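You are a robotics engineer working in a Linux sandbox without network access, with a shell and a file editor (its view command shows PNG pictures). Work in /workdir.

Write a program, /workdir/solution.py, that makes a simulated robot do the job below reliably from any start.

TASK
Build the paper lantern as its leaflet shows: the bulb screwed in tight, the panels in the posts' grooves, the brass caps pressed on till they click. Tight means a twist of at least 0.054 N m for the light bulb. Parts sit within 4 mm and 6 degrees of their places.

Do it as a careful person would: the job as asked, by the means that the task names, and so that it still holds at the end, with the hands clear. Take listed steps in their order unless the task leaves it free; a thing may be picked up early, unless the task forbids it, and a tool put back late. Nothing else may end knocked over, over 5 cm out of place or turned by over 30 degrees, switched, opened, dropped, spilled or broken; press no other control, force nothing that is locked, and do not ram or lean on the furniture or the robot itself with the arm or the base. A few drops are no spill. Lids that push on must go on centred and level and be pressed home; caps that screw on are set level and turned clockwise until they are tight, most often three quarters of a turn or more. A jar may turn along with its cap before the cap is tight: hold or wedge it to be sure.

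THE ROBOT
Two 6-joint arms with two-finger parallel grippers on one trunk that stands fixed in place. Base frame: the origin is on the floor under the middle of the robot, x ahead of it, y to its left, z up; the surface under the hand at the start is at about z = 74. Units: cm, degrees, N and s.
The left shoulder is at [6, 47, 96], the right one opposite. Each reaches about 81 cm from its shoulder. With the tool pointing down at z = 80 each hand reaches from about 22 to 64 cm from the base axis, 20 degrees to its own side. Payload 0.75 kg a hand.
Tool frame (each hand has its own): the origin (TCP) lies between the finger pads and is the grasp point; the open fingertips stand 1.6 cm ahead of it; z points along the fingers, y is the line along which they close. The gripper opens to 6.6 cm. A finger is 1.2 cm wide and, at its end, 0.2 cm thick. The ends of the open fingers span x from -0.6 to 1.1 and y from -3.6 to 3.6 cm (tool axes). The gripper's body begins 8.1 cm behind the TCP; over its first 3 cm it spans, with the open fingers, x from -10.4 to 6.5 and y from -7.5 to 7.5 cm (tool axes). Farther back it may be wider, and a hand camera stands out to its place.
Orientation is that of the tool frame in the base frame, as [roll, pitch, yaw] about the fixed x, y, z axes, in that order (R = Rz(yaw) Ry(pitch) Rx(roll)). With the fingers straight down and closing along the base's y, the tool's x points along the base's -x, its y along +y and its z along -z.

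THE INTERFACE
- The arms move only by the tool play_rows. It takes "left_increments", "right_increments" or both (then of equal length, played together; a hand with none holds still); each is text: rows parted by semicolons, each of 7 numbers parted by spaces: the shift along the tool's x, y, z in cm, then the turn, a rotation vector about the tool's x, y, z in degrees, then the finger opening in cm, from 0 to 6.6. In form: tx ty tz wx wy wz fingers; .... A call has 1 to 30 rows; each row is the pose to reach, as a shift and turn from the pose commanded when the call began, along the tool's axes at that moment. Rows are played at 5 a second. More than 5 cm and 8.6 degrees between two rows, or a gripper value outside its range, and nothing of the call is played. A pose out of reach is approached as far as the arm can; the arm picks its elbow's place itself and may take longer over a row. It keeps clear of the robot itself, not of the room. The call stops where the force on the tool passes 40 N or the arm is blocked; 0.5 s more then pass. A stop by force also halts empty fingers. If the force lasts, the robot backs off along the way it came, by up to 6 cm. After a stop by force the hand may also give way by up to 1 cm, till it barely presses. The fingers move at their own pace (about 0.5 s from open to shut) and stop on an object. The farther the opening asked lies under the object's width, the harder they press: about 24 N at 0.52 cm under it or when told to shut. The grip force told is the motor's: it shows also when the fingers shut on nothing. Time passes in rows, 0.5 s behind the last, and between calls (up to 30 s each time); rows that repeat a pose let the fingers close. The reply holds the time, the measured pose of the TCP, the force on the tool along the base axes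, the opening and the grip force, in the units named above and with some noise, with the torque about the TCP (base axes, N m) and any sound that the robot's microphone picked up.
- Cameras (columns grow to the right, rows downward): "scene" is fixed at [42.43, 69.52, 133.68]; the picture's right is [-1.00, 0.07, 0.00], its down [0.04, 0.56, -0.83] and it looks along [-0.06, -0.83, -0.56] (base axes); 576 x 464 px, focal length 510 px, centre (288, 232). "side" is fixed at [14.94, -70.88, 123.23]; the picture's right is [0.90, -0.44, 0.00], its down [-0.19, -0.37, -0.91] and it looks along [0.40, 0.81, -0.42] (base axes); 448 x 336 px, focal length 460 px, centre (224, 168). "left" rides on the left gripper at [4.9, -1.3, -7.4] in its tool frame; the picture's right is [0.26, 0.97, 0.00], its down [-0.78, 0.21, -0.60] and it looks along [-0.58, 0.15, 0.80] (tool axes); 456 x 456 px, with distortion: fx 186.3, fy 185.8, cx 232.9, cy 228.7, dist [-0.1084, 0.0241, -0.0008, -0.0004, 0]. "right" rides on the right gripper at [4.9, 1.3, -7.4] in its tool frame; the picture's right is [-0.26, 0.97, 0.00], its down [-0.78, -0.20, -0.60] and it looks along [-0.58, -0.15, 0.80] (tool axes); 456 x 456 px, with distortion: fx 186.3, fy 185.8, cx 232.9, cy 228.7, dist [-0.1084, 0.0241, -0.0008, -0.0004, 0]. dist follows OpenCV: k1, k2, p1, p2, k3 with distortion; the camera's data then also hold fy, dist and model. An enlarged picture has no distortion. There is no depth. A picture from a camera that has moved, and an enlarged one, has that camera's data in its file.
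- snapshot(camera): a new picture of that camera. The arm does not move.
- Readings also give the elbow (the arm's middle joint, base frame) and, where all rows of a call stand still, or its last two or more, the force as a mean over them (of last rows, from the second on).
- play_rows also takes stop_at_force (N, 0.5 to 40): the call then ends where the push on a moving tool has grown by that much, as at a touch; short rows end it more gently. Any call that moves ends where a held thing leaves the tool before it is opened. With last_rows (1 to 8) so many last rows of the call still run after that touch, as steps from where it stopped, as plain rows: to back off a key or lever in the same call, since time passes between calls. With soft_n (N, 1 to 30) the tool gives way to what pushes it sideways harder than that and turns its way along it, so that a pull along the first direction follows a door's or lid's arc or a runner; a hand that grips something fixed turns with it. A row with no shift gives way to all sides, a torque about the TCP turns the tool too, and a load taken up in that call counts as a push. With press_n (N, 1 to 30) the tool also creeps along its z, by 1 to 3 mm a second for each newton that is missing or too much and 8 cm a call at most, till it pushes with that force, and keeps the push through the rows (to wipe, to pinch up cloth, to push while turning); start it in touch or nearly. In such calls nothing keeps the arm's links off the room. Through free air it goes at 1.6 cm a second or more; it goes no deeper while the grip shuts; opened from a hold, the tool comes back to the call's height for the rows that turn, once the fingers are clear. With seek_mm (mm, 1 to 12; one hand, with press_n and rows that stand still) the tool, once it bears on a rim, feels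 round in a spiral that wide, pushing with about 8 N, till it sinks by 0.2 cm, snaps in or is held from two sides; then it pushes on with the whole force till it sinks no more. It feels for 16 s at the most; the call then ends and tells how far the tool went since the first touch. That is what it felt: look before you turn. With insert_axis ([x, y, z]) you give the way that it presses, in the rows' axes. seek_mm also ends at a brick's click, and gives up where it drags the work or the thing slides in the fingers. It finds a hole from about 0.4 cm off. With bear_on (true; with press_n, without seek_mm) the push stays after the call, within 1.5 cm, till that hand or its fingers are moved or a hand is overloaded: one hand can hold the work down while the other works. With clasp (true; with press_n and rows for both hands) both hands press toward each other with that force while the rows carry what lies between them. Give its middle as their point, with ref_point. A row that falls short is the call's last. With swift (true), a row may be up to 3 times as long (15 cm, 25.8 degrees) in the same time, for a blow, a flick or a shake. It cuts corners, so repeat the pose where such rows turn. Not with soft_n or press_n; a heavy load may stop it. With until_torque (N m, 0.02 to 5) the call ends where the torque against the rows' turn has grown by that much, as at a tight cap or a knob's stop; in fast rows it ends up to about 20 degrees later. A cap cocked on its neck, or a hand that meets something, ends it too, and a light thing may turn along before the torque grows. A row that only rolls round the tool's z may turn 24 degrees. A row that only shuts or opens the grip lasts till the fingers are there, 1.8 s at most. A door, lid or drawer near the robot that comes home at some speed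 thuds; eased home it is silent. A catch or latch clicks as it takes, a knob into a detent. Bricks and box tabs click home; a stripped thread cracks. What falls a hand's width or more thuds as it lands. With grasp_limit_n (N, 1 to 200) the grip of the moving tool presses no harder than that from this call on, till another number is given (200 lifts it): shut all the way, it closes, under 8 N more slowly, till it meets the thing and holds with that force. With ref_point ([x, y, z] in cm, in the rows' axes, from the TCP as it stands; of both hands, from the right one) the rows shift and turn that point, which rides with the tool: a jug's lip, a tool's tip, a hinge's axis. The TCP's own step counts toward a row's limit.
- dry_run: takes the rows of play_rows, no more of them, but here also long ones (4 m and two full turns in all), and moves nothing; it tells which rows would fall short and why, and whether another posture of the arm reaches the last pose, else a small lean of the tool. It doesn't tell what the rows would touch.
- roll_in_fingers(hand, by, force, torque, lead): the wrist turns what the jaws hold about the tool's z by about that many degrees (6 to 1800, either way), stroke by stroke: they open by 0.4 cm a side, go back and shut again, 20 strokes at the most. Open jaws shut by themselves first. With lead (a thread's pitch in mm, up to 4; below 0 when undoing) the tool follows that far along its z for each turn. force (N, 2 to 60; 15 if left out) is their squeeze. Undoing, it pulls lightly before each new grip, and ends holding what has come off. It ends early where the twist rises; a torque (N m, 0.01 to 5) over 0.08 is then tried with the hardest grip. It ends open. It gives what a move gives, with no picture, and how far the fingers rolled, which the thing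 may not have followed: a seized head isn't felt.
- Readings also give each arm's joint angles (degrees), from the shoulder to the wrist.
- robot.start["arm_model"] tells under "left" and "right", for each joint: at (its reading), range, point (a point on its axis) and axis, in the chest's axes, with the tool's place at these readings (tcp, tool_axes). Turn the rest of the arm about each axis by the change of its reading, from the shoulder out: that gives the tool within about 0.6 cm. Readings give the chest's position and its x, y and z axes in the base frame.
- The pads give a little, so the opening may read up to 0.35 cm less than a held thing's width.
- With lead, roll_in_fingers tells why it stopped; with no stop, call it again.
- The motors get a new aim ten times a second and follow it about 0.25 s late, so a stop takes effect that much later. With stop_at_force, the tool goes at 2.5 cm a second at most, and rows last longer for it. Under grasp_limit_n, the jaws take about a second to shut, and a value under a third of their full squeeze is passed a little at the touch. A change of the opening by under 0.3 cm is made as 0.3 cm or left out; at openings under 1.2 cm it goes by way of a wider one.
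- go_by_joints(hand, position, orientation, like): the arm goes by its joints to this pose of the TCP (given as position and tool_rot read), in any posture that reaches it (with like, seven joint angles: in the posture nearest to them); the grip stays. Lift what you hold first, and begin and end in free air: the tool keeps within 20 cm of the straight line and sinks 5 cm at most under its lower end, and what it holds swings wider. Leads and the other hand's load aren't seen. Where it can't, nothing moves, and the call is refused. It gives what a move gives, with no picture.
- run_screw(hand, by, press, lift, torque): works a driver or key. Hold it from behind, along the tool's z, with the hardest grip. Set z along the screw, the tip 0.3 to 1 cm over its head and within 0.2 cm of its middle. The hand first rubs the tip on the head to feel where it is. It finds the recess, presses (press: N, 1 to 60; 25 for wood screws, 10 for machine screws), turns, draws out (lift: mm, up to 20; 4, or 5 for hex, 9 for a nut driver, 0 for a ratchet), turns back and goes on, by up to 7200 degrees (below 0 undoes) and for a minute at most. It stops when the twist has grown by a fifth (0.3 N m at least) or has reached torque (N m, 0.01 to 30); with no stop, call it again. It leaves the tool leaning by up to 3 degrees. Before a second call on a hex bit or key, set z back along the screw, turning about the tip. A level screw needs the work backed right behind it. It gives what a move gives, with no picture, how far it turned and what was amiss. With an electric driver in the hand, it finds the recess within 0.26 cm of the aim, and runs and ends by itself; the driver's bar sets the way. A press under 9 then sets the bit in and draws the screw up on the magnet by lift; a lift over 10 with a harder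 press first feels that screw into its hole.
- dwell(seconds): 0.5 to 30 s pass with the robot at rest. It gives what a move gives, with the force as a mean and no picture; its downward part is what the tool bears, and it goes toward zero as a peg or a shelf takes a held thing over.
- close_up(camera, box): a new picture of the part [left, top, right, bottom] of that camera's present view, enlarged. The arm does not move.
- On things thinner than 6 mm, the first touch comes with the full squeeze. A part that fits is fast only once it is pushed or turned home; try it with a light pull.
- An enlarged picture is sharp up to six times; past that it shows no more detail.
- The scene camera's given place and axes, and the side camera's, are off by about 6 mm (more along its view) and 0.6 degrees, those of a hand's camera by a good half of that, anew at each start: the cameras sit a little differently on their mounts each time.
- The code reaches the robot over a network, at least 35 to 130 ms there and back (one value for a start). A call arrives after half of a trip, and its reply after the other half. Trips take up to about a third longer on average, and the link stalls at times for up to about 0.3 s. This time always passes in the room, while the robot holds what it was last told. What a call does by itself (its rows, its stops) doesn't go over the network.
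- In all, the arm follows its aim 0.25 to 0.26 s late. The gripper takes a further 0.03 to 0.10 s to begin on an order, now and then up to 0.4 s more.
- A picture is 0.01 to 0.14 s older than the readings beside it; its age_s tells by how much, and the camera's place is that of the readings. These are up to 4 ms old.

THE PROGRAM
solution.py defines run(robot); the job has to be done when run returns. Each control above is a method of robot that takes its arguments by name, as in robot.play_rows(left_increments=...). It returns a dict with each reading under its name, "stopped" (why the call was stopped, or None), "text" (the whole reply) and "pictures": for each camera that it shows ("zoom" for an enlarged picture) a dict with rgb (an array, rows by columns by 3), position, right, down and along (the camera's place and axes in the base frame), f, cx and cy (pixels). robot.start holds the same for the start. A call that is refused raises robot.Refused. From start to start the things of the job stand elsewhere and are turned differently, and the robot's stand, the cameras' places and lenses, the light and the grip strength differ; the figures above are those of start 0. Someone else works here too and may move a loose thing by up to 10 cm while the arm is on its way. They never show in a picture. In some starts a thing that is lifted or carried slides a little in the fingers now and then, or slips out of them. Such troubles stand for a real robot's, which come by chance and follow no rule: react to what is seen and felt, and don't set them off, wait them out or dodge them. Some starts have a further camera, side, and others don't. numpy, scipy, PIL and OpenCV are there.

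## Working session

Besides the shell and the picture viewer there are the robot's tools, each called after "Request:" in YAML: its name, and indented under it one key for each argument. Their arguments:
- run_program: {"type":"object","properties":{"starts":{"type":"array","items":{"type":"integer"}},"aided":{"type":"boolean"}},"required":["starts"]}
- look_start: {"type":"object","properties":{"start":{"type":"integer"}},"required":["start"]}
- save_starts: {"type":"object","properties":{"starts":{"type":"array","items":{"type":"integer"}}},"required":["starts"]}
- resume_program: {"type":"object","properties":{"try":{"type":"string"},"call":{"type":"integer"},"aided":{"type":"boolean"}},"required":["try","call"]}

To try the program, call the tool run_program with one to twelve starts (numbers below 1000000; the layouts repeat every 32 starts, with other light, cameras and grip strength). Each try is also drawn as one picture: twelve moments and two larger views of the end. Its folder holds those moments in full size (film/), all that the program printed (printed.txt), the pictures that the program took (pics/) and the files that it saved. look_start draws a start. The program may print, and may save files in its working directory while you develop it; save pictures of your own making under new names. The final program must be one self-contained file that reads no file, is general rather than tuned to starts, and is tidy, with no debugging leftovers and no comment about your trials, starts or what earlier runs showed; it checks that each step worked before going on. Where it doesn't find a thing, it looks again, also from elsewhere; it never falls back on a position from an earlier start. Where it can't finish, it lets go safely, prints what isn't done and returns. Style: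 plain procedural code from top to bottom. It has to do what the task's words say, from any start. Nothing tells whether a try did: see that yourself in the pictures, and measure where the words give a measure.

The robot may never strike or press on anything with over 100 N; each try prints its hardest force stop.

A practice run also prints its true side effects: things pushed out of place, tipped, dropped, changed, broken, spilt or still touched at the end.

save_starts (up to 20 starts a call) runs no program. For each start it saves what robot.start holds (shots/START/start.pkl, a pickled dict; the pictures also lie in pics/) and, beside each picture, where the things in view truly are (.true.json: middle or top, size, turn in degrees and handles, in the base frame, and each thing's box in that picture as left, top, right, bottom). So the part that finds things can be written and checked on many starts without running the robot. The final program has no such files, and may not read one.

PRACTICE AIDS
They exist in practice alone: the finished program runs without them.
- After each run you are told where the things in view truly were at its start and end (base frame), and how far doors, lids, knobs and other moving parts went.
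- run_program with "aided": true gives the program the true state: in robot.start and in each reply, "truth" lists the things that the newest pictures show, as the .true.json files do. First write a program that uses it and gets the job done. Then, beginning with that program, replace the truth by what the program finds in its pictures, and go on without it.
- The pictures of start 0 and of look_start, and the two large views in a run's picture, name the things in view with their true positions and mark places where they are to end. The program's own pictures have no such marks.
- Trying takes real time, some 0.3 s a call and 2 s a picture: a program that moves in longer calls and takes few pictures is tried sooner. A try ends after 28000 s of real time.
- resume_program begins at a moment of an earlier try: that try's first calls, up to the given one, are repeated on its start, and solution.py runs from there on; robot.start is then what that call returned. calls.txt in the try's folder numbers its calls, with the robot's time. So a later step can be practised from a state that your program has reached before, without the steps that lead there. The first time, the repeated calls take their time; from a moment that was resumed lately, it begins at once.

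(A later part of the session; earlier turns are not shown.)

```bash
cd /workdir && cat src/i_handling.py
```

```text
# ---------------------------------------------------------------- taking, carrying and letting go

WEIGHT = {"frame": 1.0, "base": 6.5}
RELAY_COST = 3.5
TABLE_EDGE = -8.0
RESTS = {"cap": np.r_[turn_z(all_round(12)) @ LYING["cap"], turn_z(all_round(12))],
         "bulb": turn_z(all_round(12)) @ LYING["bulb"], "frame": turn_z(all_round(12))}


def go_to(cell, hand, tool, **options):
    """Brings the tool to a pose through free air, with the other arm out of the way."""
    q = posture(shoulder(cell, hand), tool)
    make_room(cell, hand, [q])
    insist(travel(cell, hand, q, **options) or (
        travel(cell, OTHER[hand], PARKED[OTHER[hand]]) and travel(cell, hand, q, **options)), "no free way")


def widest_opening(cell, hand, name, tool, width):
    """An opening that leaves the fingers as much room outside as inside."""
    spares = np.arange(SPARE, 2.3, 0.2)
    free = clearance(cell, hand, np.array([tool] * len(spares)), width + spares, room(cell, [name]))
    return min(6.6, width + spares[np.argmax(np.minimum(free + 0.1, spares / 2) + 0.05 * spares)])


def reach_for(cell, hand, name, grip, width):
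    """Looks at a part once more from close by and puts the open fingers round it."""
    planned = pose_of(cell, name) @ grip
    go_to(cell, hand, planned @ shift(0, 0, -BACK), opening=widest_opening(cell, hand, name, planned, width), hold=1)
    seen = sharpen(cell, name, hand, [grip[:3, 3]], 0.12, [name], rounds=3)[name]
    if seen == 0 or (not seen and cell["parents"][name] is None):
        lose(cell, name)
    insist(seen, f"{name} is not where it was")
    tool = pose_of(cell, name) @ grip
    insist(np.linalg.norm(tool[:3, 3] - planned[:3, 3]) < 1.5, f"{name} has moved")
    make_room(cell, hand, [posture(shoulder(cell, hand), tool)])
    settle(cell, hand, tool @ shift(0, 0, -2.8), 0.25)
    settle(cell, hand, tool, 0.2, tries=2)


def shut_on(cell, hand, name, grip):
    """Shuts the fingers on the part between them, which is then taken to move with the hand."""
    holding = GRIPS[kind_of(name)]
    taken, held = holding["taken"][grip], holding["held"][grip]
    tool = pose_of(cell, name) @ taken
    set_fingers(cell, hand, 0, grasp_limit_n=holding["squeeze"])
    miss = to_twist(inverse(pose_of(cell, hand)) @ tool) * (1, 0, 1, 0, 1, 0)
    if cell["parents"][name] in (None, "racks"):
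        cell["rested"][name] = cell["poses"][name], cell["parents"][name]
    set_frame(cell, name, from_twist(miss) @ inverse(held), doubt(0.01, 0.1), hand)
    loosen(cell, name, slide_doubt(cell, name, 0.15, 2))
    if kind_of(name) in LYING:
        askew = max(abs(held[2, 1]), abs(taken[2, 1] - held[2, 1]))
        loosen(cell, name, doubt(0.03, (2, 2, 4 + 30 * askew * (askew < 0.7)), held))
    cell["arms"][hand].update(holds=name, lift=WEIGHT.get(name, 0))


def take_hold(cell, hand, name, grip):
    taken, width = (GRIPS[kind_of(name)][key][grip] for key in ("taken", "width"))
    cell["tried"] = cell["tried"][-3:] + [(hand, pose_of(cell, name) @ taken)]
    reach_for(cell, hand, name, taken, width)
    shut_on(cell, hand, name, grip)


def lift(cell, hand, rise):
    """Lifts what the hand has taken, and looks how it sits in the fingers."""
    go_straight(cell, hand, shift(0, 0, rise) @ pose_of(cell, hand), 1.2, hold=1)
    line_up(cell, hand, None, shape_of(cell["arms"][hand]["holds"])["boxes"][0], 0.25)


def pick_up(cell, hand, name, grip):
    rise = lift_for(cell, name)
    take_hold(cell, hand, name, grip)
    lift(cell, hand, rise)
    cell["tried"] = []


def let_go(cell, hand, pose, covariance, parent=None):
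    """Opens the fingers and draws back. The part is taken to be at this pose."""
    arm = cell["arms"][hand]
    name, tool = arm["holds"], pose_of(cell, hand)
    arm.update(holds=None, lift=0)
    set_frame(cell, name, pose, covariance, parent)
    set_fingers(cell, hand, widest_opening(cell, hand, name, tool, arm["width"] + 0.2))
    go_straight(cell, hand, tool @ shift(0, 0, -BACK))


def tool_for(cell, hand, place):
    """The tool's pose that brings the held part to a place."""
    return place @ inverse(cell["poses"][cell["arms"][hand]["holds"]])


def bring_over(cell, hand, place, rise=LIFT):
    go_to(cell, hand, tool_for(cell, hand, shift(0, 0, rise) @ place), hold=1)
    make_room(cell, hand, [posture(shoulder(cell, hand), tool_for(cell, hand, place))])


def hover(cell, hand, place, tolerance=0.2, tries=3):
    """Brings the held part to a place in free air."""
    settle(cell, hand, tool_for(cell, hand, place), tolerance, cell["poses"][cell["arms"][hand]["holds"]][:3, 3], tries)


def ease_in(cell, hand, *steps, pace=0.8):
    """Goes on through places of the held part, each with the force that it exerts if it is held up there."""
    return push(cell, hand, [(tool_for(cell, hand, place), force) for place, force in steps], pace)


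def line_up(cell, hand, onto, points, tolerance, others=()):
    """Looks at the held part, and at what it goes onto, till some points of it are known well against that.

    Where the cameras at hand do not suffice, the other hand comes to look. A part that may lie anywhere on
    the table can be put down unseen.
    """
    name = cell["arms"][hand]["holds"]
    loosen(cell, name, slide_doubt(cell, name, 0.15, 3))
    if onto:
        loosen(cell, "base", doubt((0.1, 0.1, 0), (0, 0, 0.7)))
    names = [onto] * bool(onto) + list(others) + [name]
    seen = sharpen(cell, name, onto, points, tolerance, names)
    if not seen[name]:
        loosen(cell, name, slide_doubt(cell, name, 0.5, 20))
    if not seen[name] or seen.get(onto) == 0 or point_doubt(cell, onto, name, points) > 2 * tolerance:
        working = grown(arm_at(cell, hand, joints(cell, hand)), 5)
        again = sharpen(cell, name, onto, points, tolerance, names, OTHER[hand], working, 3)
        if onto == "base" and seen[onto] == again[onto] == 0:
            lose(cell, onto)
        insist(onto not in cell["lost"], "the base has moved")
        insist(seen[name] or again[name] or (not onto and kind_of(name) in RESTS), f"{name} is not seen in the hand")


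def on_table(cell):
    return [name for name in parts(cell, "base", *RESTS) if cell["parents"][name] is None]


def lower_onto(cell, hand, place):
    """Brings the held part down on a free place."""
    name = cell["arms"][hand]["holds"]
    check_places(cell, [other for other in on_table(cell) if np.linalg.norm((pose_of(cell, other) - place)[:2, 3])
                        < 11 + sum(np.abs(shape_of(part)["boxes"][..., :2]).max() for part in (name, other))])
    others = box_list(GROUND[1:] + loose_bodies(cell, ["racks"] * (kind_of(name) not in RESTS)))
    insist(gaps([(place[None], shape_of(name)["boxes"])], others)[0] > 0, f"the place for {name} is taken")
    bring_over(cell, hand, place)
    line_up(cell, hand, None, [(0, 0, 0)], 0.2)
    hover(cell, hand, shift(0, 0, 1.2) @ place, 0.3)
    ease_in(cell, hand, (place, -(1 + cell["arms"][hand]["lift"]) * Z))


def put_down(cell, hand, place):
    name = cell["arms"][hand]["holds"]
    lower_onto(cell, hand, place)
    let_go(cell, hand, place, resting_doubt(name, place, 0.4, 6))
    sharpen(cell, name, hand, [(0, 0, 0)], 0.15, [name], rounds=2)


def regrip(cell, hand, grip, place):
    """Stands the held part on the table and shifts the fingers on it, opened so little that it cannot fall."""
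    arm = cell["arms"][hand]
    name = arm["holds"]
    lower_onto(cell, hand, place)
    upright = levelled(pose_of(cell, name), place[2, 3])
    upright[:2, 3] += (pose_of(cell, hand)[:2, 3] - upright[:2, 3]) @ np.outer(*[pose_of(cell, hand)[:2, 1]] * 2)
    arm["holds"] = None
    set_frame(cell, name, upright, resting_doubt(name, upright, 0.2, 2))
    set_fingers(cell, hand, arm["width"] + 0.8)
    go_straight(cell, hand, upright @ GRIPS[kind_of(name)]["taken"][grip], 0.8)
    shut_on(cell, hand, name, grip)
    lift(cell, hand, LIFT)


def table_spots(cell, step):
    """Points of the table before the leaflets that things may be put on."""
    return apply(pose_of(cell, "racks"), grid_points(np.arange(-5, 27, step), np.arange(-39, 9, step), [0]))


def resting_places(cell, name, margin, count):
    """Some poses at which a part may be put down, a margin away from everything else."""
    places = (shift(*table_spots(cell, 1.5).T)[:, None] @ RESTS.get(kind_of(name), turn_z(all_round(12)))).reshape(-1, 4, 4)
    places = cell["random"].permutation(places)[:5 * count]
    fixed = box_list(cell["scenery"] + loose_bodies(cell, [name]) + cell["reserved"])
    return places[gaps([(places, shape_of(name)["boxes"])], fixed, margin + 0.1) > margin][:count]


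def onward_ease(cell, name, places, goals, worth, rise):
    """For each of the places, how easily a part gets from there to one of the goals, each of which has a worth."""
    loose, results = as_if_loose(cell, name), []
    for hand in HANDS:
        at_goal = ease(loose, hand, name, goals, "held", worth[:, None] - GRIPS[kind_of(name)]["cost"], rise, 2000).max(0)
        results.append(ease(loose, hand, name, places, "taken", at_goal, most=3000).max(1))
    return np.max(results, 0) - RELAY_COST


def best_relay(cell, name, goals, later):
    """The best move to a place on the table, from where the part gets to a goal in a later cell, by further places or not."""
    best, taking = (-np.inf, None, None, None), [ease_of_taking(cell, hand, name) for hand in HANDS]
    for margin, count, further in ((4, 300, 0), (2.5, 500, 0), (1.5, 800, 1), (1, 1200, 2)):
        enough = best[0] > np.max(taking) - (3 + further) * RELAY_COST or np.max(taking) == -np.inf
        places = [] if enough else resting_places(cell, name, margin, count)
        if len(places):
            putting = np.array([ease(cell, hand, name, places, "held", before, most=2000) for hand, before in zip(HANDS, taking)])
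            worth = onward_ease(later, name, places, goals, np.zeros(len(goals)), RISE[kind_of(name)])
            for _ in range(further):
                worth = np.maximum(worth, onward_ease(later, name, places, places, worth - RELAY_COST, LIFT))
            scores = putting + worth[:, None]
            hand, k, grip = np.unravel_index(np.argmax(scores), scores.shape)
            best = max(best, (scores[hand, k, grip], HANDS[hand], grip, places[k]), key=lambda move: move[0])
    return best


def best_regrip(cell, name, goals):
    """The best place on the table to stand a held post or panel on, and the grip near the present one to change to."""
    hand, grips, loose = holder_of(cell, name), GRIPS[kind_of(name)], as_if_loose(cell, name)
    change, places = cell["poses"][name] @ grips["taken"], resting_places(cell, name, 2.5, 400)
    near = (np.linalg.norm(change[:, :3, 3], axis=1) < 2.5) & (change[:, 1, 1] > 0.9)
    before = np.where(near, -grips["cost"], -np.inf) - drop_costs(goals)[:, None]
    at_goal = ease(loose, hand, name, goals, "held", before, RISE[kind_of(name)]).max(0)
    scores = ease(loose, hand, name, places, "taken", ease(cell, hand, name, places, "held", 0) + at_goal)
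    k, grip = np.unravel_index(np.argmax(scores), scores.shape)
    return scores[k, grip] - 2 * RELAY_COST, hand, grip, places[k]


def fetch(cell, name, goals):
    """Takes a part so that it can be brought to one of the goals, if need be by way of a place on the table.

    Gives the hand that has it and the goal's index.
    """
    kind = kind_of(name)
    for _ in range(10):
        locate_lost(cell)
        holder = holder_of(cell, name)
        score, hand, grip, goal = best_move(cell, name, goals, drop_costs(goals), RISE[kind])
        relay = (-np.inf,)
        if kind in RESTS and score < -1.5 * RELAY_COST:
            relay = best_relay(cell, name, goals, cell)
        elif holder and score < -LAST_RESORT:
            relay = best_regrip(cell, name, goals)
        if holder and relay[0] > score and kind in RESTS:
            put_down(cell, holder, relay[3])
        elif holder and relay[0] > score:
            regrip(cell, holder, *relay[2:])
        elif holder and score > -np.inf:
            return holder, goal
        elif holder:
            tools = tool_for(cell, holder, goals)
            free = np.minimum(clearance(cell, holder, tools, cell["arms"][holder]["width"], room(cell)),
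                              10 * joint_room(posture(shoulder(cell, holder), tools)))
            insist(free.max() > -0.2, f"{name} is held so that it cannot be put anywhere")
            return holder, np.argmax(free)
        else:
            score, hand, grip = max((score, hand, grip), relay[:3], key=lambda move: move[0])
            insist(score > -np.inf, f"{name} is out of reach")
            pick_up(cell, hand, name, grip)
    raise RuntimeError(f"{name} cannot be brought to its place")
```

```bash
cd /workdir && cat src/h_grips.py src/j_steps.py
```

```text
# ---------------------------------------------------------------- ways to hold the parts
# A grip is a pose of the tool in the part's axes. A cap that is taken askew turns as the fingers
# shut, so each grip has a second pose for when it is held. Ease is the opposite of cost.

BACK, SPARE, LIFT = 4.5, 0.9, 4.5
LAST_RESORT = 15.0
SLANT = {"bulb": 0.55, "cap": 0.12}


def grip_set(kind, grips, cost, width, squeeze=200, held=None):
    body = [(grips, np.concatenate([body_boxes(hand) for hand in HANDS]))]
    keep = gaps(body, box_list([(np.eye(4), SHAPES[kind]["boxes"])])) > 0.7
    return {"taken": grips[keep], "held": (grips if held is None else held)[keep], "cost": cost[keep],
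            "width": (width + 0 * cost)[keep], "squeeze": squeeze}


def base_grips():
    azimuth, lean = combinations(all_round(24), np.array([0, 15, 30, 45, 57]) * DEG)
    low_edge = FINGER_TIP * np.cos(lean) + 0.6 * np.sin(lean)
    grips = shift(0, 0, BASE_TOP + 0.4 + low_edge) @ tool_turn(azimuth, lean) @ shift(-0.3, 0, 0)
    grips[:, :2, 3] -= 0.5 * grips[:, :2, 2]
    return grip_set("base", grips, (lean / (35 * DEG)) ** 2, 3.15)


def post_grips():
    height, azimuth, lean = combinations([8, 9.5, 11, 12.5, 14], all_round(4), np.arange(-60, 71, 10) * DEG)
    cost = ((height - 9) / 4) ** 2 + ((np.abs(lean) - 40 * DEG) / (30 * DEG)) ** 2 + 1.0 * (lean <= 0)
    return grip_set("post", shift(0, 0, height) @ tool_turn(azimuth, lean) @ shift(-0.3, 0, 0), cost, 1.6)


def panel_grips():
    along, azimuth, lean = combinations(np.arange(-3.75, 3.8, 0.75), all_round(2), np.arange(-70, 71, 10) * DEG)
    grips = turn_z(azimuth) @ shift(along, 0, PANEL_HEIGHT - 0.3) @ tool_turn(0, lean) @ shift(-0.3, 0, 0)
    return grip_set("panel", grips, (along / 3.5) ** 2 + (lean / (60 * DEG)) ** 2 + 0.5 * (lean < -20 * DEG), 0.5)


def frame_grips():
    azimuth, lean = combinations(all_round(2), np.arange(-30, 61, 10) * DEG)
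    grips = shift(0, 0, HANDLE_TOP - 0.6) @ tool_turn(azimuth, lean) @ shift(-0.3, 0, 0)
    return grip_set("frame", grips, ((lean - 15 * DEG) / (35 * DEG)) ** 2, 1.22)


def round_grips(kind, heights, skews, pull):
    """Grips all round a body of revolution; and, for one that lies, grips that are askew to it."""
    leans = np.arange(-130, 131, 10) * DEG
    sideways = all_round(24)[np.abs(np.sin(all_round(24))) < SLANT[kind]]
    height, azimuth, lean, skew = np.c_[combinations(heights, all_round(24), leans, [0]),
                                        combinations(heights, sideways, leans, np.array(skews) * DEG)]
    width = 2 * np.interp(height + 0.5, *SHAPES[kind]["profile"].T[::-1]) + 2 * np.abs(skew)
    return shift(0, 0, height), skew, tool_turn(azimuth, lean) @ shift(-0.3, 0, -pull), width


def cap_grips():
    middle, skew, grips, width = round_grips("cap", [1.3], np.r_[-120:-14:15, 15:121:15], 0.95)
    endways = np.abs(skew) > 50 * DEG
    return grip_set("cap", middle @ turn_x(skew) @ grips, (wrap(skew, np.pi / 2) / (20 * DEG)) ** 2 + 2 * endways,
                    np.where(endways, 2.7 + 0.4 * np.abs(np.cos(skew)), width),
                    held=middle @ turn_x(endways * np.sign(skew) * np.pi / 2) @ grips)


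def bulb_grips():
    middle, skew, grips, width = round_grips("bulb", [1.0, 2.5, 3.9, 5.3], [-30, -15, 15, 30], 0.4)
    cost = (skew / (15 * DEG)) ** 2 + ((middle[:, 2, 3] - 4.8) / 2.5) ** 2
    return grip_set("bulb", middle @ turn_x(skew) @ grips, cost, width, 12)


GRIPS = {"base": base_grips(), "post": post_grips(), "panel": panel_grips(), "frame": frame_grips(),
         "cap": cap_grips(), "bulb": bulb_grips()}


def clearance(cell, hand, tools, opening, fixed):
    """The room that an arm has at these tool poses. The fingertips may come right down to the table."""
    base = shoulder(cell, hand)
    bodies = arm_bodies(hand, link_poses(base, posture(base, tools)), opening)
    lowered = np.concatenate([shift(0, 0, -0.8) @ fixed[0][:1], fixed[0][1:]]), fixed[1]
    return np.minimum(gaps(bodies[:-2], fixed, 2.0) - 0.5, gaps(bodies[-2:], lowered, 1.5))


def reach_ease(cell, hand, tools, rise, least_elbow):
    """How far from the limits of its joints an arm is at these tool poses, above them and behind them."""
    qs = posture(shoulder(cell, hand), np.array([tools, shift(0, 0, rise) @ tools, tools @ shift(0, 0, -BACK)]))
    bend = np.minimum(joint_room(qs), qs[..., 2] - least_elbow).min(0) / DEG
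    lean = np.arccos(np.clip(-tools[..., 2, 2], -1, 1)) / DEG
    costs = (np.maximum(15 - bend, 0) / 8) ** 2 + (lean / 70) ** 4 + LAST_RESORT * ((bend < 1) | (lean > 78))
    return np.where((bend > -2) & (lean < 82), -costs, -np.inf)


def passing_room(cell, hand, name, tools, widths, rise, most):
    """The least room that an arm has as it comes to and leaves each of the first so many different tool poses."""
    keys = (tools.reshape(-1, 16) @ np.sqrt(np.arange(2, 18)) + widths).round(4)
    _, first, same_as = np.unique(keys, return_index=True, return_inverse=True)
    fixed, free = room(cell, [name]), np.full(len(first), -1.0)
    free[np.argsort(first)[:most]] = 1.5
    for up, back in ((0, 0), (0, 0.5), (0, 1), (0.33, 0), (0.66, 0), (1, 0)):
        left = first[free > -0.3]
        if len(left):
            passing = shift(0, 0, up * rise) @ tools[left] @ shift(0, 0, -back * BACK)
            here = clearance(cell, hand, passing, widths[left] + SPARE * (up == 0), fixed)
            free[same_as[left]] = np.minimum(free[same_as[left]], here)
    return free[same_as]


def ease(cell, hand, name, places, state, before, rise=LIFT, most=1200):
    """For each place of a part and each grip, how easily a hand comes and goes there, added to an ease before.

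    Only the most promising at each place are tried for room; with most = 0, what stands in the way is disregarded.
    """
    grips, widths = GRIPS[kind_of(name)][state], GRIPS[kind_of(name)]["width"]
    if holder_of(cell, name):
        grips, widths = inverse(cell["poses"][name])[None], np.array([cell["arms"][hand]["width"]])
    result = np.zeros((len(places), len(grips))) + before
    slant, down = np.abs(places[:, 2, :3] @ grips[:, :3, 1].T), places[:, 2, :3] @ grips[:, :3, 2].T < -0.2
    level = slant < (0.6 if len(grips) == 1 else SLANT.get(kind_of(name), 0.12))
    place, grip = np.nonzero(np.isfinite(result) & down & level)
    tools = places[place] @ grips[grip]
    reach = reach_ease(cell, hand, tools, rise, 25 * DEG if state == "taken" else 35 * DEG)
    score = result[place, grip] + reach - (slant[place, grip] / 0.25) ** 2
    best = np.lexsort((-score, place))
    best = best[np.isfinite(score[best])]
    rank = np.arange(len(best)) - np.searchsorted(place[best], place[best])
    best = best[np.argsort(2 * np.log1p(rank) - score[best])]
    free = passing_room(cell, hand, name, tools[best], widths[grip[best]], rise, most) if most else np.full(len(best), 1.5)
    best, free = best[free > -0.3], free[free > -0.3]
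    result[:] = -np.inf
    result[place[best], grip[best]] = score[best] - (np.maximum(1.2 - free, 0) / 0.6) ** 2 - LAST_RESORT * (free < 0.1)
    return result


def as_if_loose(cell, name):
    return dict(cell, parents={**cell["parents"], name: None})


def lift_for(cell, name):
    """How far a part has to be lifted to be free."""
    return RISE[kind_of(name)] if cell["parents"][name] == "base" else LIFT


def ease_of_taking(cell, hand, name):
    """For each grip, how easily a hand takes a part where it is. Grips like those tried before count less."""
    if holder_of(cell, name):
        return np.array([0 if holder_of(cell, name) == hand else -np.inf])
    grips, pose = GRIPS[kind_of(name)], pose_of(cell, name)
    repeats = sum(np.linalg.norm((pose @ grips["taken"] - tool) * (3, 3, 3, 1), axis=(1, 2)) < 2
                  for by, tool in cell["tried"] if by == hand and np.linalg.norm((tool - pose)[:3, 3]) < 15)
    return ease(cell, hand, name, pose[None], "taken", -grips["cost"] - 3 * repeats, lift_for(cell, name))[0]


def best_move(cell, name, places, costs=0, rise=LIFT):
    """The easiest way to carry a part to one of the places: its ease, the hand, the grip's and the place's index."""
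    moves = []
    for hand in HANDS:
        before = ease_of_taking(cell, hand, name) - np.reshape(costs, (-1, 1))
        scores = ease(cell, hand, name, places, "held", before, rise)
        place, grip = np.unravel_index(np.argmax(scores), scores.shape)
        moves.append((scores[place, grip], hand, grip, place))
    return max(moves, key=lambda move: move[0])


# ---------------------------------------------------------------- where the parts belong, in the base's axes

GROOVE_TOP = POST_TOP - BASE_TOP
OVER_PINS = GROOVE_TOP + 2.6
BULB_TIGHT, BULB_LEAD = 3.04, 0.28


def post_place(corner):
    """A post at a corner, its grooves facing its neighbours."""
    return shift(*PITCH * CORNERS[corner], HOLE_FLOOR) @ turn_z(np.pi + corner * np.pi / 2)


def panel_place(side, flip=0, along=0, across=0, height=0, swing=0, end=1):
    """A panel on a side. One of its ends is shifted toward its post and outward; the other swings out."""
    return (turn_z(side * np.pi / 2) @ shift(end * (PANEL_HALF + along), PITCH + across, BASE_TOP + height)
            @ turn_z(-end * swing) @ shift(-end * PANEL_HALF, 0, 0) @ turn_z(flip * np.pi))


# In the leaflet's order: for each seat of a kind, the poses at which a hand may let go of the part.
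GOALS = {"bulb": [shift(0, 0, SOCKET_TOP - 0.9) @ turn_z(all_round(24))],
         "post": [post_place(corner)[None] for corner in range(4)],
         "panel": [panel_place(side, np.arange(6) % 2, height=np.repeat([0, 2, 4], 2)) for side in range(4)],
         "frame": [shift(0, 0, POST_TOP) @ turn_z(all_round(4))],
         "cap": [shift(x, y, POST_TOP + PLATE) @ turn_z(all_round(24)) for x, y in PITCH * CORNERS]}
RISE = {"bulb": LIFT, "post": LIFT, "panel": OVER_PINS, "frame": LIFT, "cap": 3.0}


def seat(cell, local):
    """Carries a pose, or a stack of them, from the base's axes to the room's."""
    return pose_of(cell, "base") @ local


def drop_costs(goals):
    return goals[:, 2, 3] - goals[0, 2, 3]


# ---------------------------------------------------------------- the bulb

def depth_at(cell, name, place):
    """How far the origin of a part lies below a place."""
    return -(inverse(place) @ pose_of(cell, name))[2, 3]


def set_bulb(cell, name, _):
    hand, k = fetch(cell, name, seat(cell, GOALS["bulb"][0]))
    goal = GOALS["bulb"][0][k]
    bring_over(cell, hand, seat(cell, goal), 4)
    for _ in range(5):
        line_up(cell, hand, "base", [(0, 0, 0)], 0.08)
        hover(cell, hand, shift(0, 0, 1.4) @ seat(cell, goal), 0.15)
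        ease_in(cell, hand, (seat(cell, goal), -2 * Z))
        line_up(cell, hand, "base", [(0, 0, 0)], 0.15)
        offset = (inverse(seat(cell, goal)) @ pose_of(cell, name))[:3, 3]
        if offset[2] < 0.45 and np.hypot(*offset[:2]) < 0.45:
            let_go(cell, hand, goal, doubt(0.1, 4), "base")
            return
        ease_in(cell, hand, (shift(0, 0, 3) @ seat(cell, goal), 0 * Z))
    raise RuntimeError("the bulb does not go into its socket")


def free_stroke(cell, hand, place):
    """The longest turn of the wrist, upright over a place, that has room: its angle and the tool's pose at its start."""
    rolls = np.arange(-150, 151, 10) * DEG
    qs = posture(shoulder(cell, hand), place @ tool_turn(0, 0)) + np.zeros((len(rolls), 1))
    qs[:, 5] = rolls
    tools = forward(shoulder(cell, hand), qs)
    free = (joint_room(qs) > 0) & (clearance(cell, hand, shift(0, 0, -1.2) @ tools, 5.4, room(cell, ["bulb"])) > 0.8)
    length, _, first = max((np.argmin(np.r_[free[k:k + 19], False]), -abs(k - 6), k) for k in range(len(rolls)))
    return (length - 1) * 10 * DEG, tools[first]


def roll_wrist(cell, hand, angle, hold=0):
    """Turns the last joint alone. Gives the robot's reply."""
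    angles = np.r_[np.linspace(0, angle, int(abs(angle) / (15 * DEG)) + 2)[1:], [angle] * hold]
    return play(cell, hand, cell["arms"][hand]["aim"] + np.outer(angles, np.eye(6)[5]))


def turn_bulb(cell, hand, stroke):
    """One stroke, in short steps where the thread may end. Tells whether the bulb held against the fingers.

    The hand bears down while it turns; otherwise the thread would lift the base and turn it along.
    """
    arm = cell["arms"][hand]
    arm.update(goal=joints(cell, hand), trim=np.zeros(6))
    push(cell, hand, [(pose_of(cell, hand), -3 * Z)])
    first, width, felt = arm["aim"][5], arm["width"], 0
    step = (cell["poses"]["bulb"][2, 3] - BULB_TIGHT - 0.15) / BULB_LEAD * 2 * np.pi
    while felt < 2 and first + stroke - arm["aim"][5] > 2 * DEG:
        step = min(max(step, 20 * DEG) if not felt else 6 * DEG, first + stroke - arm["aim"][5])
        reply = roll_wrist(cell, hand, step, hold=1)
        slipped = bool(reply["stopped"]) or arm["width"] < width - 0.35
        felt, step = 2 * slipped + (felt + 1) * (reply[hand + "_ft_torque"][2] > 0.11), 0
    eased = arm["aim"] + give(cell, hand, link_poses(shoulder(cell, hand), joints(cell, hand)), 4 * Z)
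    play(cell, hand, eased[None])
    set_fingers(cell, hand, 5.4)
    roll_wrist(cell, hand, first - arm["aim"][5])
    return felt >= 2


def screw_bulb(cell):
    """Turns the bulb stroke by stroke, till it is down on its socket and the wrist feels it hold."""
    locate_lost(cell)
    over = shift(*apply(pose_of(cell, "bulb"), (0, 0, 5.6)))
    hand = max(HANDS, key=lambda hand: free_stroke(cell, hand, over)[0] + joint_room(
        posture(shoulder(cell, hand), over @ tool_turn(0, 0)) * (1, 1, 1, 1, 1, 0)))
    stroke, tool = free_stroke(cell, hand, over)
    insist(stroke > 0, "there is no room to turn the bulb")
    reach_for(cell, hand, "bulb", inverse(pose_of(cell, "bulb")) @ tool, 3.6)
    holds, idle = 0, 0
    for _ in range(int(14 * np.pi / stroke)):
        tool[:3, 3] = apply(pose_of(cell, "bulb"), (0, 0, 5.4))
        miss = pose_of(cell, hand)[:3, 3] - tool[:3, 3]
        if np.hypot(*miss[:2]) > 0.2 or abs(miss[2]) > 0.5:
            settle(cell, hand, tool, 0.2, tries=2)
        set_fingers(cell, hand, 0, grasp_limit_n=min(12 + 2 * idle, 16))
        insist(cell["arms"][hand]["width"] > 2.5, "the bulb is not between the fingers")
        holds = (holds + 1) * turn_bulb(cell, hand, stroke)
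        loosen(cell, "base", doubt((0.1, 0.1, 0), (0, 0, 3)))
        loosen(cell, "bulb", doubt((0.02, 0.02, 0.2), (1.5, 1.5, 0)))
        seen = sharpen(cell, "bulb", "base", [(0, 0, 7)], 0.06, ["base", "bulb"])
        if seen["base"] == 0 and not find_turned(cell):
            lose(cell, "base")
        insist(seen["bulb"] and not cell["lost"], "the bulb is not seen on the base")
        above = cell["poses"]["bulb"][2, 3] - BULB_TIGHT
        idle += above < 0.1
        if holds and above < 0.14 * holds:
            go_straight(cell, hand, shift(0, 0, BACK) @ pose_of(cell, hand))
            return
    raise RuntimeError("the bulb does not get tight")


# ---------------------------------------------------------------- the posts

def tipped_post(hole, side, inset, height):
    """A post that leans toward one corner of its hole, its lowest point inset from that corner and at a height."""
    lowest = np.r_[0.8 * side, 0]
    lean = from_twist(np.r_[0, 0, 0, 8 * DEG * unit(np.cross(Z, lowest))])
    return hole @ shift(*(0.8 - inset) * side, height) @ lean @ shift(*-lowest)


def tipping_sides(cell, hand, hole):
    """The two corners of a hole that lie toward the hand, the one that leaves the arm more room first."""
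    toward = CORNERS[np.argsort(CORNERS @ (inverse(hole) @ tool_for(cell, hand, hole))[:2, 2])[:2]]
    tools = tool_for(cell, hand, np.array([tipped_post(hole, side, 0.3, 1.6) for side in toward]))
    free = clearance(cell, hand, tools, 1.6, room(cell)) + np.minimum(joint_room(posture(shoulder(cell, hand), tools)), 0.1) * 10
    return toward[np.argsort(-free)[[0, int(free.min() > 0.5)]]]


def set_post(cell, name, corner):
    """Dips a corner of the post's foot into the hole, draws it into the hole's corner and rights the post there."""
    for attempt in range(8):
        hand, _ = fetch(cell, name, seat(cell, GOALS["post"][corner]))
        hole = seat(cell, post_place(corner))
        bring_over(cell, hand, hole, 5)
        side = tipping_sides(cell, hand, hole)[attempt % 2]
        go_straight(cell, hand, tool_for(cell, hand, tipped_post(hole, side, 0.3, 3)), hold=1)
        line_up(cell, hand, "base", [(0, 0, 0)], 0.06)
        hole = seat(cell, post_place(corner))
        draw = hole[:3, :2] @ unit(side)
        hover(cell, hand, tipped_post(hole, side, 0.3, 2.5))
        ease_in(cell, hand, (tipped_post(hole, side, 0.25, 1.85), -0.8 * Z),
                (tipped_post(hole, side, 0, 1.6), 0.8 * draw - 1.2 * Z))
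        ease_in(cell, hand, (shift(0, 0, 1.5) @ hole, 0.4 * draw - 1.5 * Z))
        if depth_at(cell, name, hole) > -1.65:
            ease_in(cell, hand, (shift(0, 0, 0.8) @ hole, -1.5 * Z))
        if depth_at(cell, name, hole) > -1.2:
            ease_in(cell, hand, (hole, -3 * Z))
            line_up(cell, hand, "base", [(0, 0, 0)], 0.15)
            if abs(depth_at(cell, name, seat(cell, post_place(corner)))) < 0.4:
                let_go(cell, hand, post_place(corner), doubt((0.03, 0.03, 0.1), (0.7, 0.7, 1)), "base")
                return
        ease_in(cell, hand, (shift(0, 0, 3.5 + depth_at(cell, name, hole)) @ pose_of(cell, name), 0 * Z))
    raise RuntimeError(f"{name} does not go into its hole")


# ---------------------------------------------------------------- the panels
# The grooves are hardly wider than a panel, but a post rocks in its hole and rights itself. So an
# edge of the panel tips a post over a little and slides along it, till the groove falls onto the edge.

PANEL_FEET = [(PANEL_HALF, 0, 0), (-PANEL_HALF, 0, 0)]
SWING = 11 * DEG


def rocking_posts(cell, corners):
    """The posts at these corners; they may have rocked since they were last seen."""
    posts = [cell["fitted"]["post", corner % 4] for corner in corners]
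    for post in posts:
        loosen(cell, post, doubt((0.02, 0.02, 0), (0.8, 0.8, 1)))
    return posts


def in_grooves(cell, hand, side):
    """Whether both posts stand as close to the held panel as they can only with its edges in their grooves."""
    posts = rocking_posts(cell, (side, side + 1))
    line_up(cell, hand, "base", PANEL_FEET, 0.06, posts)
    feet = apply(pose_of(cell, cell["arms"][hand]["holds"]), PANEL_FEET)
    return all(np.abs(apply(inverse(pose_of(cell, post)), feet)[:, :2]).max(1).min() < 0.74 for post in posts)


def slide_panel(cell, hand, side, flip, end, ways, pace):
    ease_in(cell, hand, *[(seat(cell, panel_place(side, flip, *way, end)), 0 * Z) for way in ways], pace=pace)


def latch_panel(cell, hand, side, flip, end, sweep):
    """Brings one edge into its groove from the side, swings the other in and lets the second post fall onto it."""
    low, slot = GROOVE_TOP - 1.2, (cell, hand, side, flip, end)
    bring_over(cell, hand, seat(cell, panel_place(side, flip, -0.6, 0, OVER_PINS, SWING, end)), 0.7)
    line_up(cell, hand, "base", PANEL_FEET, 0.08, rocking_posts(cell, (side, side + 1)))
    hover(cell, hand, seat(cell, panel_place(side, flip, -0.6, 0, GROOVE_TOP + 0.8, SWING, end)))
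    slide_panel(*slot, [(-0.6, 0, low, SWING)], 0.8)
    slide_panel(*slot, [(0.1, across, low, SWING) for across in (0, sweep, -sweep, 0)], 0.25)
    slide_panel(*slot, [(0.6, 0, low, SWING), (0.6, 0, low, 0)], 0.5)
    for height in (low, low - 1):
        slide_panel(*slot, [(0, across, height, 0) for across in (0, sweep, -sweep, 0)], 0.25)
        if in_grooves(cell, hand, side):
            return True
        if pose_of(cell, cell["arms"][hand]["holds"])[2, 2] < np.cos(6 * DEG):
            break
    return False


def height_over_base(cell, name):
    return apply(inverse(pose_of(cell, "base")) @ pose_of(cell, name), PANEL_FEET)[:, 2].min() - BASE_TOP


def lower_panel(cell, hand, goal):
    """Slides the panel down its grooves. Tells whether nothing held it up, or only the base."""
    name = cell["arms"][hand]["holds"]
    for height in (8, 4, 0):
        place = seat(cell, shift(0, 0, max(BASE_TOP + height - goal[2, 3], 0)) @ goal)
        ease_in(cell, hand, (place, -Z * (height == 0)), pace=1.0)
        if depth_at(cell, name, place) < -0.7:
            ease_in(cell, hand, (shift(0, 0, -depth_at(cell, name, place)) @ place, 0 * Z))
            line_up(cell, hand, "base", PANEL_FEET, 0.1)
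            return height_over_base(cell, name) < 0.4
    return True


def set_panel(cell, name, side):
    for attempt in range(6):
        hand, k = fetch(cell, name, seat(cell, GOALS["panel"][side]))
        flip = k % 2
        ends = sorted((1, -1), key=lambda end: -joint_room(posture(shoulder(cell, hand), tool_for(
            cell, hand, seat(cell, panel_place(side, flip, -0.6, 0, OVER_PINS, SWING, end))))))
        end, sweep = ends[attempt // 2 % 2], 0.4 + 0.1 * (attempt % 2)
        if latch_panel(cell, hand, side, flip, end, sweep) and lower_panel(cell, hand, GOALS["panel"][side][k]):
            let_go(cell, hand, panel_place(side, flip), doubt((0.1, 0.05, 0.3), (0.7, 0.3, 0.3)), "base")
            return
        rise = OVER_PINS + 0.7 - height_over_base(cell, name)
        ease_in(cell, hand, (shift(0, 0, rise) @ pose_of(cell, name), 0 * Z), pace=1.0)
    raise RuntimeError(f"{name} does not go into its grooves")


# ---------------------------------------------------------------- the top frame

FRAME_HOLES = np.c_[PITCH * CORNERS, np.zeros(4)]


def over_pins(cell, place, posts):
    """The place, shifted and turned to where the posts' pins really are."""
    tips = apply(inverse(place), [apply(pose_of(cell, post), (0, 0, POST_TIP)) for post in posts])[:, :2]
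    holes = PITCH * np.sign(tips)
    twist = (holes[:, 0] * tips[:, 1] - holes[:, 1] * tips[:, 0]).sum() / (holes ** 2).sum()
    return place @ flat_pose(*tips.mean(0), twist, 0)


def set_top_frame(cell, name, _):
    hand, k = fetch(cell, name, seat(cell, GOALS["frame"][0]))
    goal = GOALS["frame"][0][k]
    bring_over(cell, hand, seat(cell, goal))
    for _ in range(6):
        posts = rocking_posts(cell, range(4))
        line_up(cell, hand, "base", FRAME_HOLES, 0.07, posts)
        place = over_pins(cell, seat(cell, goal), posts)
        hover(cell, hand, shift(0, 0, 2.7) @ place, 0.12, 4)
        ease_in(cell, hand, (shift(0, 0, 1.2) @ place, 0 * Z), pace=0.4)
        if depth_at(cell, name, place) > -1.7:
            ease_in(cell, hand, (place, -2 * Z), pace=0.5)
            line_up(cell, hand, "base", FRAME_HOLES, 0.15)
            if np.abs(apply(inverse(seat(cell, goal)) @ pose_of(cell, name), FRAME_HOLES)[:, 2]).max() < 0.7:
                let_go(cell, hand, goal, doubt((0.2, 0.2, 0.1), (0.5, 0.5, 1.5)), "base")
                return
        ease_in(cell, hand, (shift(0, 0, 4) @ place, 0 * Z))
    raise RuntimeError("the frame does not go onto the pins")


# ---------------------------------------------------------------- the caps

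def on_frame(cell, goal):
    """A cap's goal, shifted to the hole of the frame where that really is."""
    place = seat(cell, goal)
    holes = apply(pose_of(cell, "frame"), FRAME_HOLES + PLATE * Z)
    place[:3, 3] = holes[np.argmin(np.linalg.norm(holes - place[:3, 3], axis=1))]
    return place


def let_sway(cell):
    loosen(cell, "frame", doubt((0.15, 0.15, 0.01), (0.1, 0.1, 0.7)))


def set_cap(cell, name, corner):
    hand, k = fetch(cell, name, seat(cell, GOALS["cap"][corner]))
    goal = GOALS["cap"][corner][k]
    bring_over(cell, hand, seat(cell, goal), RISE["cap"])
    for _ in range(6):
        let_sway(cell)
        line_up(cell, hand, "frame", [(0, 0, 0)], 0.06)
        hover(cell, hand, shift(0, 0, 1.6) @ on_frame(cell, goal), 0.12, 4)
        ease_in(cell, hand, (shift(0, 0, 0.5) @ on_frame(cell, goal), -1.5 * Z), pace=0.5)
        let_sway(cell)
        line_up(cell, hand, "frame", [(0, 0, 0)], 0.1)
        offset = pose_of(cell, name)[:3, 3] - on_frame(cell, goal)[:3, 3]
        if offset[2] < 0.6 and np.hypot(*offset[:2]) < 0.5:
            place = inverse(pose_of(cell, "frame")) @ shift(0, 0, 0.2) @ on_frame(cell, goal)
            let_go(cell, hand, place, doubt((0.06, 0.06, 0.15), 2), "frame")
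            return
        ease_in(cell, hand, (shift(0, 0, RISE["cap"]) @ on_frame(cell, goal), 0 * Z))
    raise RuntimeError(f"{name} does not go onto its pin")


def pressing_pose(cell, name):
    """The hand, its pose and its opening with which the fingertips straddle a cap's knob.

    The hand leans only toward one of its fingers, so that the knob cannot slide out from between them.
    """
    azimuth, lean, roll = combinations(all_round(24), np.array([-7, 0, 7]) * DEG, np.arange(-45, 46, 7.5) * DEG)
    knob = apply(pose_of(cell, name), KNOB_HEIGHT * Z)
    spread = np.maximum(np.abs(roll), 22 * DEG) + cell["random"].uniform(0, 7 * DEG)
    tools = shift(*knob) @ tool_turn(azimuth, lean) @ turn_x(roll) @ shift(-TIPS[0], 0, -TIPS[2] - KNOB * np.cos(spread))
    costs, options = (lean / (5 * DEG)) ** 2 + (roll / (20 * DEG)) ** 2 + cell["random"].uniform(0, 0.5, len(roll)), []
    for hand in HANDS:
        qs = posture(shoulder(cell, hand), tools)
        scores = reach_ease(cell, hand, tools, 1.5, 25 * DEG) - costs - joint_travel(cell, hand, qs) / 200
        for k in np.flatnonzero(np.isfinite(scores) & (clearance(cell, hand, tools, 1.6, room(cell, [name])) > 0.5)):
            bending = (torques(link_poses(shoulder(cell, hand), qs[k]), knob, 20 * Z) / STIFFNESS)[3:]
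            options.append((scores[k] - np.linalg.norm(bending) / (2 * DEG), hand, k))
    insist(options, f"{name} is out of reach")
    _, hand, k = max(options)
    return hand, tools[k], 2 * KNOB * np.sin(spread[k])


def bear_on_cap(cell, name):
    """Presses on a cap with the fingertips, harder step by step and without drifting, till it snaps."""
    hand, tool, opening = pressing_pose(cell, name)
    grip, snaps = inverse(pose_of(cell, name)) @ tool, cell["snaps"]
    let_sway(cell)
    reach_for(cell, hand, name, grip @ shift(0, 0, -1), 0.5)
    set_fingers(cell, hand, opening)
    tool = pose_of(cell, name) @ grip
    push(cell, hand, [(tool, 1.5 * tool[:3, 2])], 0.5)
    rest, against = apply(tool, TIPS), np.zeros(3)
    for force in range(5, 33, 3):
        stopped = push(cell, hand, [(shift(*against) @ tool, -force * Z)], 0.6)["stopped"]
        drift = apply(pose_of(cell, hand), TIPS) - rest
        if cell["snaps"] > snaps or stopped or drift[2] < -0.9:
            break
        against = np.clip(against - drift * (0.7, 0.7, 0), -1, 1)
    if drift[2] < -0.7:
        restate_aim(cell, hand)
    else:
        push(cell, hand, [(tool, 0 * Z)], 1.0)
    set_fingers(cell, hand, 2.6)
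    go_straight(cell, hand, tool @ shift(0, 0, -3))


def cap_gap(cell, name):
    """Looks how high a cap stands over the frame."""
    cell["poses"][name] = shift(0, 0, PLATE + 0.1 - cell["poses"][name][2, 3]) @ cell["poses"][name]
    let_sway(cell)
    loosen(cell, name, doubt((0.02, 0.02, 0.15), 1))
    sharpen(cell, name, "frame", [(0, 0, 0)], 0.025, ["frame", name], nearest_free_hand(cell, name), rounds=3)
    return cell["poses"][name][2, 3] - PLATE


def press_caps(cell):
    """Presses on the caps till as many have been heard to snap as have been set, and they are seen to be down.

    A knock on the frame may pop off caps that were fast, so where snaps are missing any of them is doubtful.
    """
    caps = [name for (kind, _), name in cell["fitted"].items() if kind == "cap"]
    presses = dict.fromkeys(caps, 0)
    for attempt in range(4 + 3 * len(caps)):
        heard, name = cell["snaps"] >= len(caps), caps[-1]
        if attempt or heard:
            excess = {cap: cap_gap(cell, cap) - min(0.085 + 0.015 * count, 1 if heard else 0.09 * count - 0.1)
                      for cap, count in presses.items() if count or cap == name or not heard}
            name = max(excess, key=excess.get)
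            if excess[name] < 0:
                cell["snaps"] = len(caps)
                return
        bear_on_cap(cell, name)
        presses[name] += 1
    raise RuntimeError("a cap has not clicked")
```

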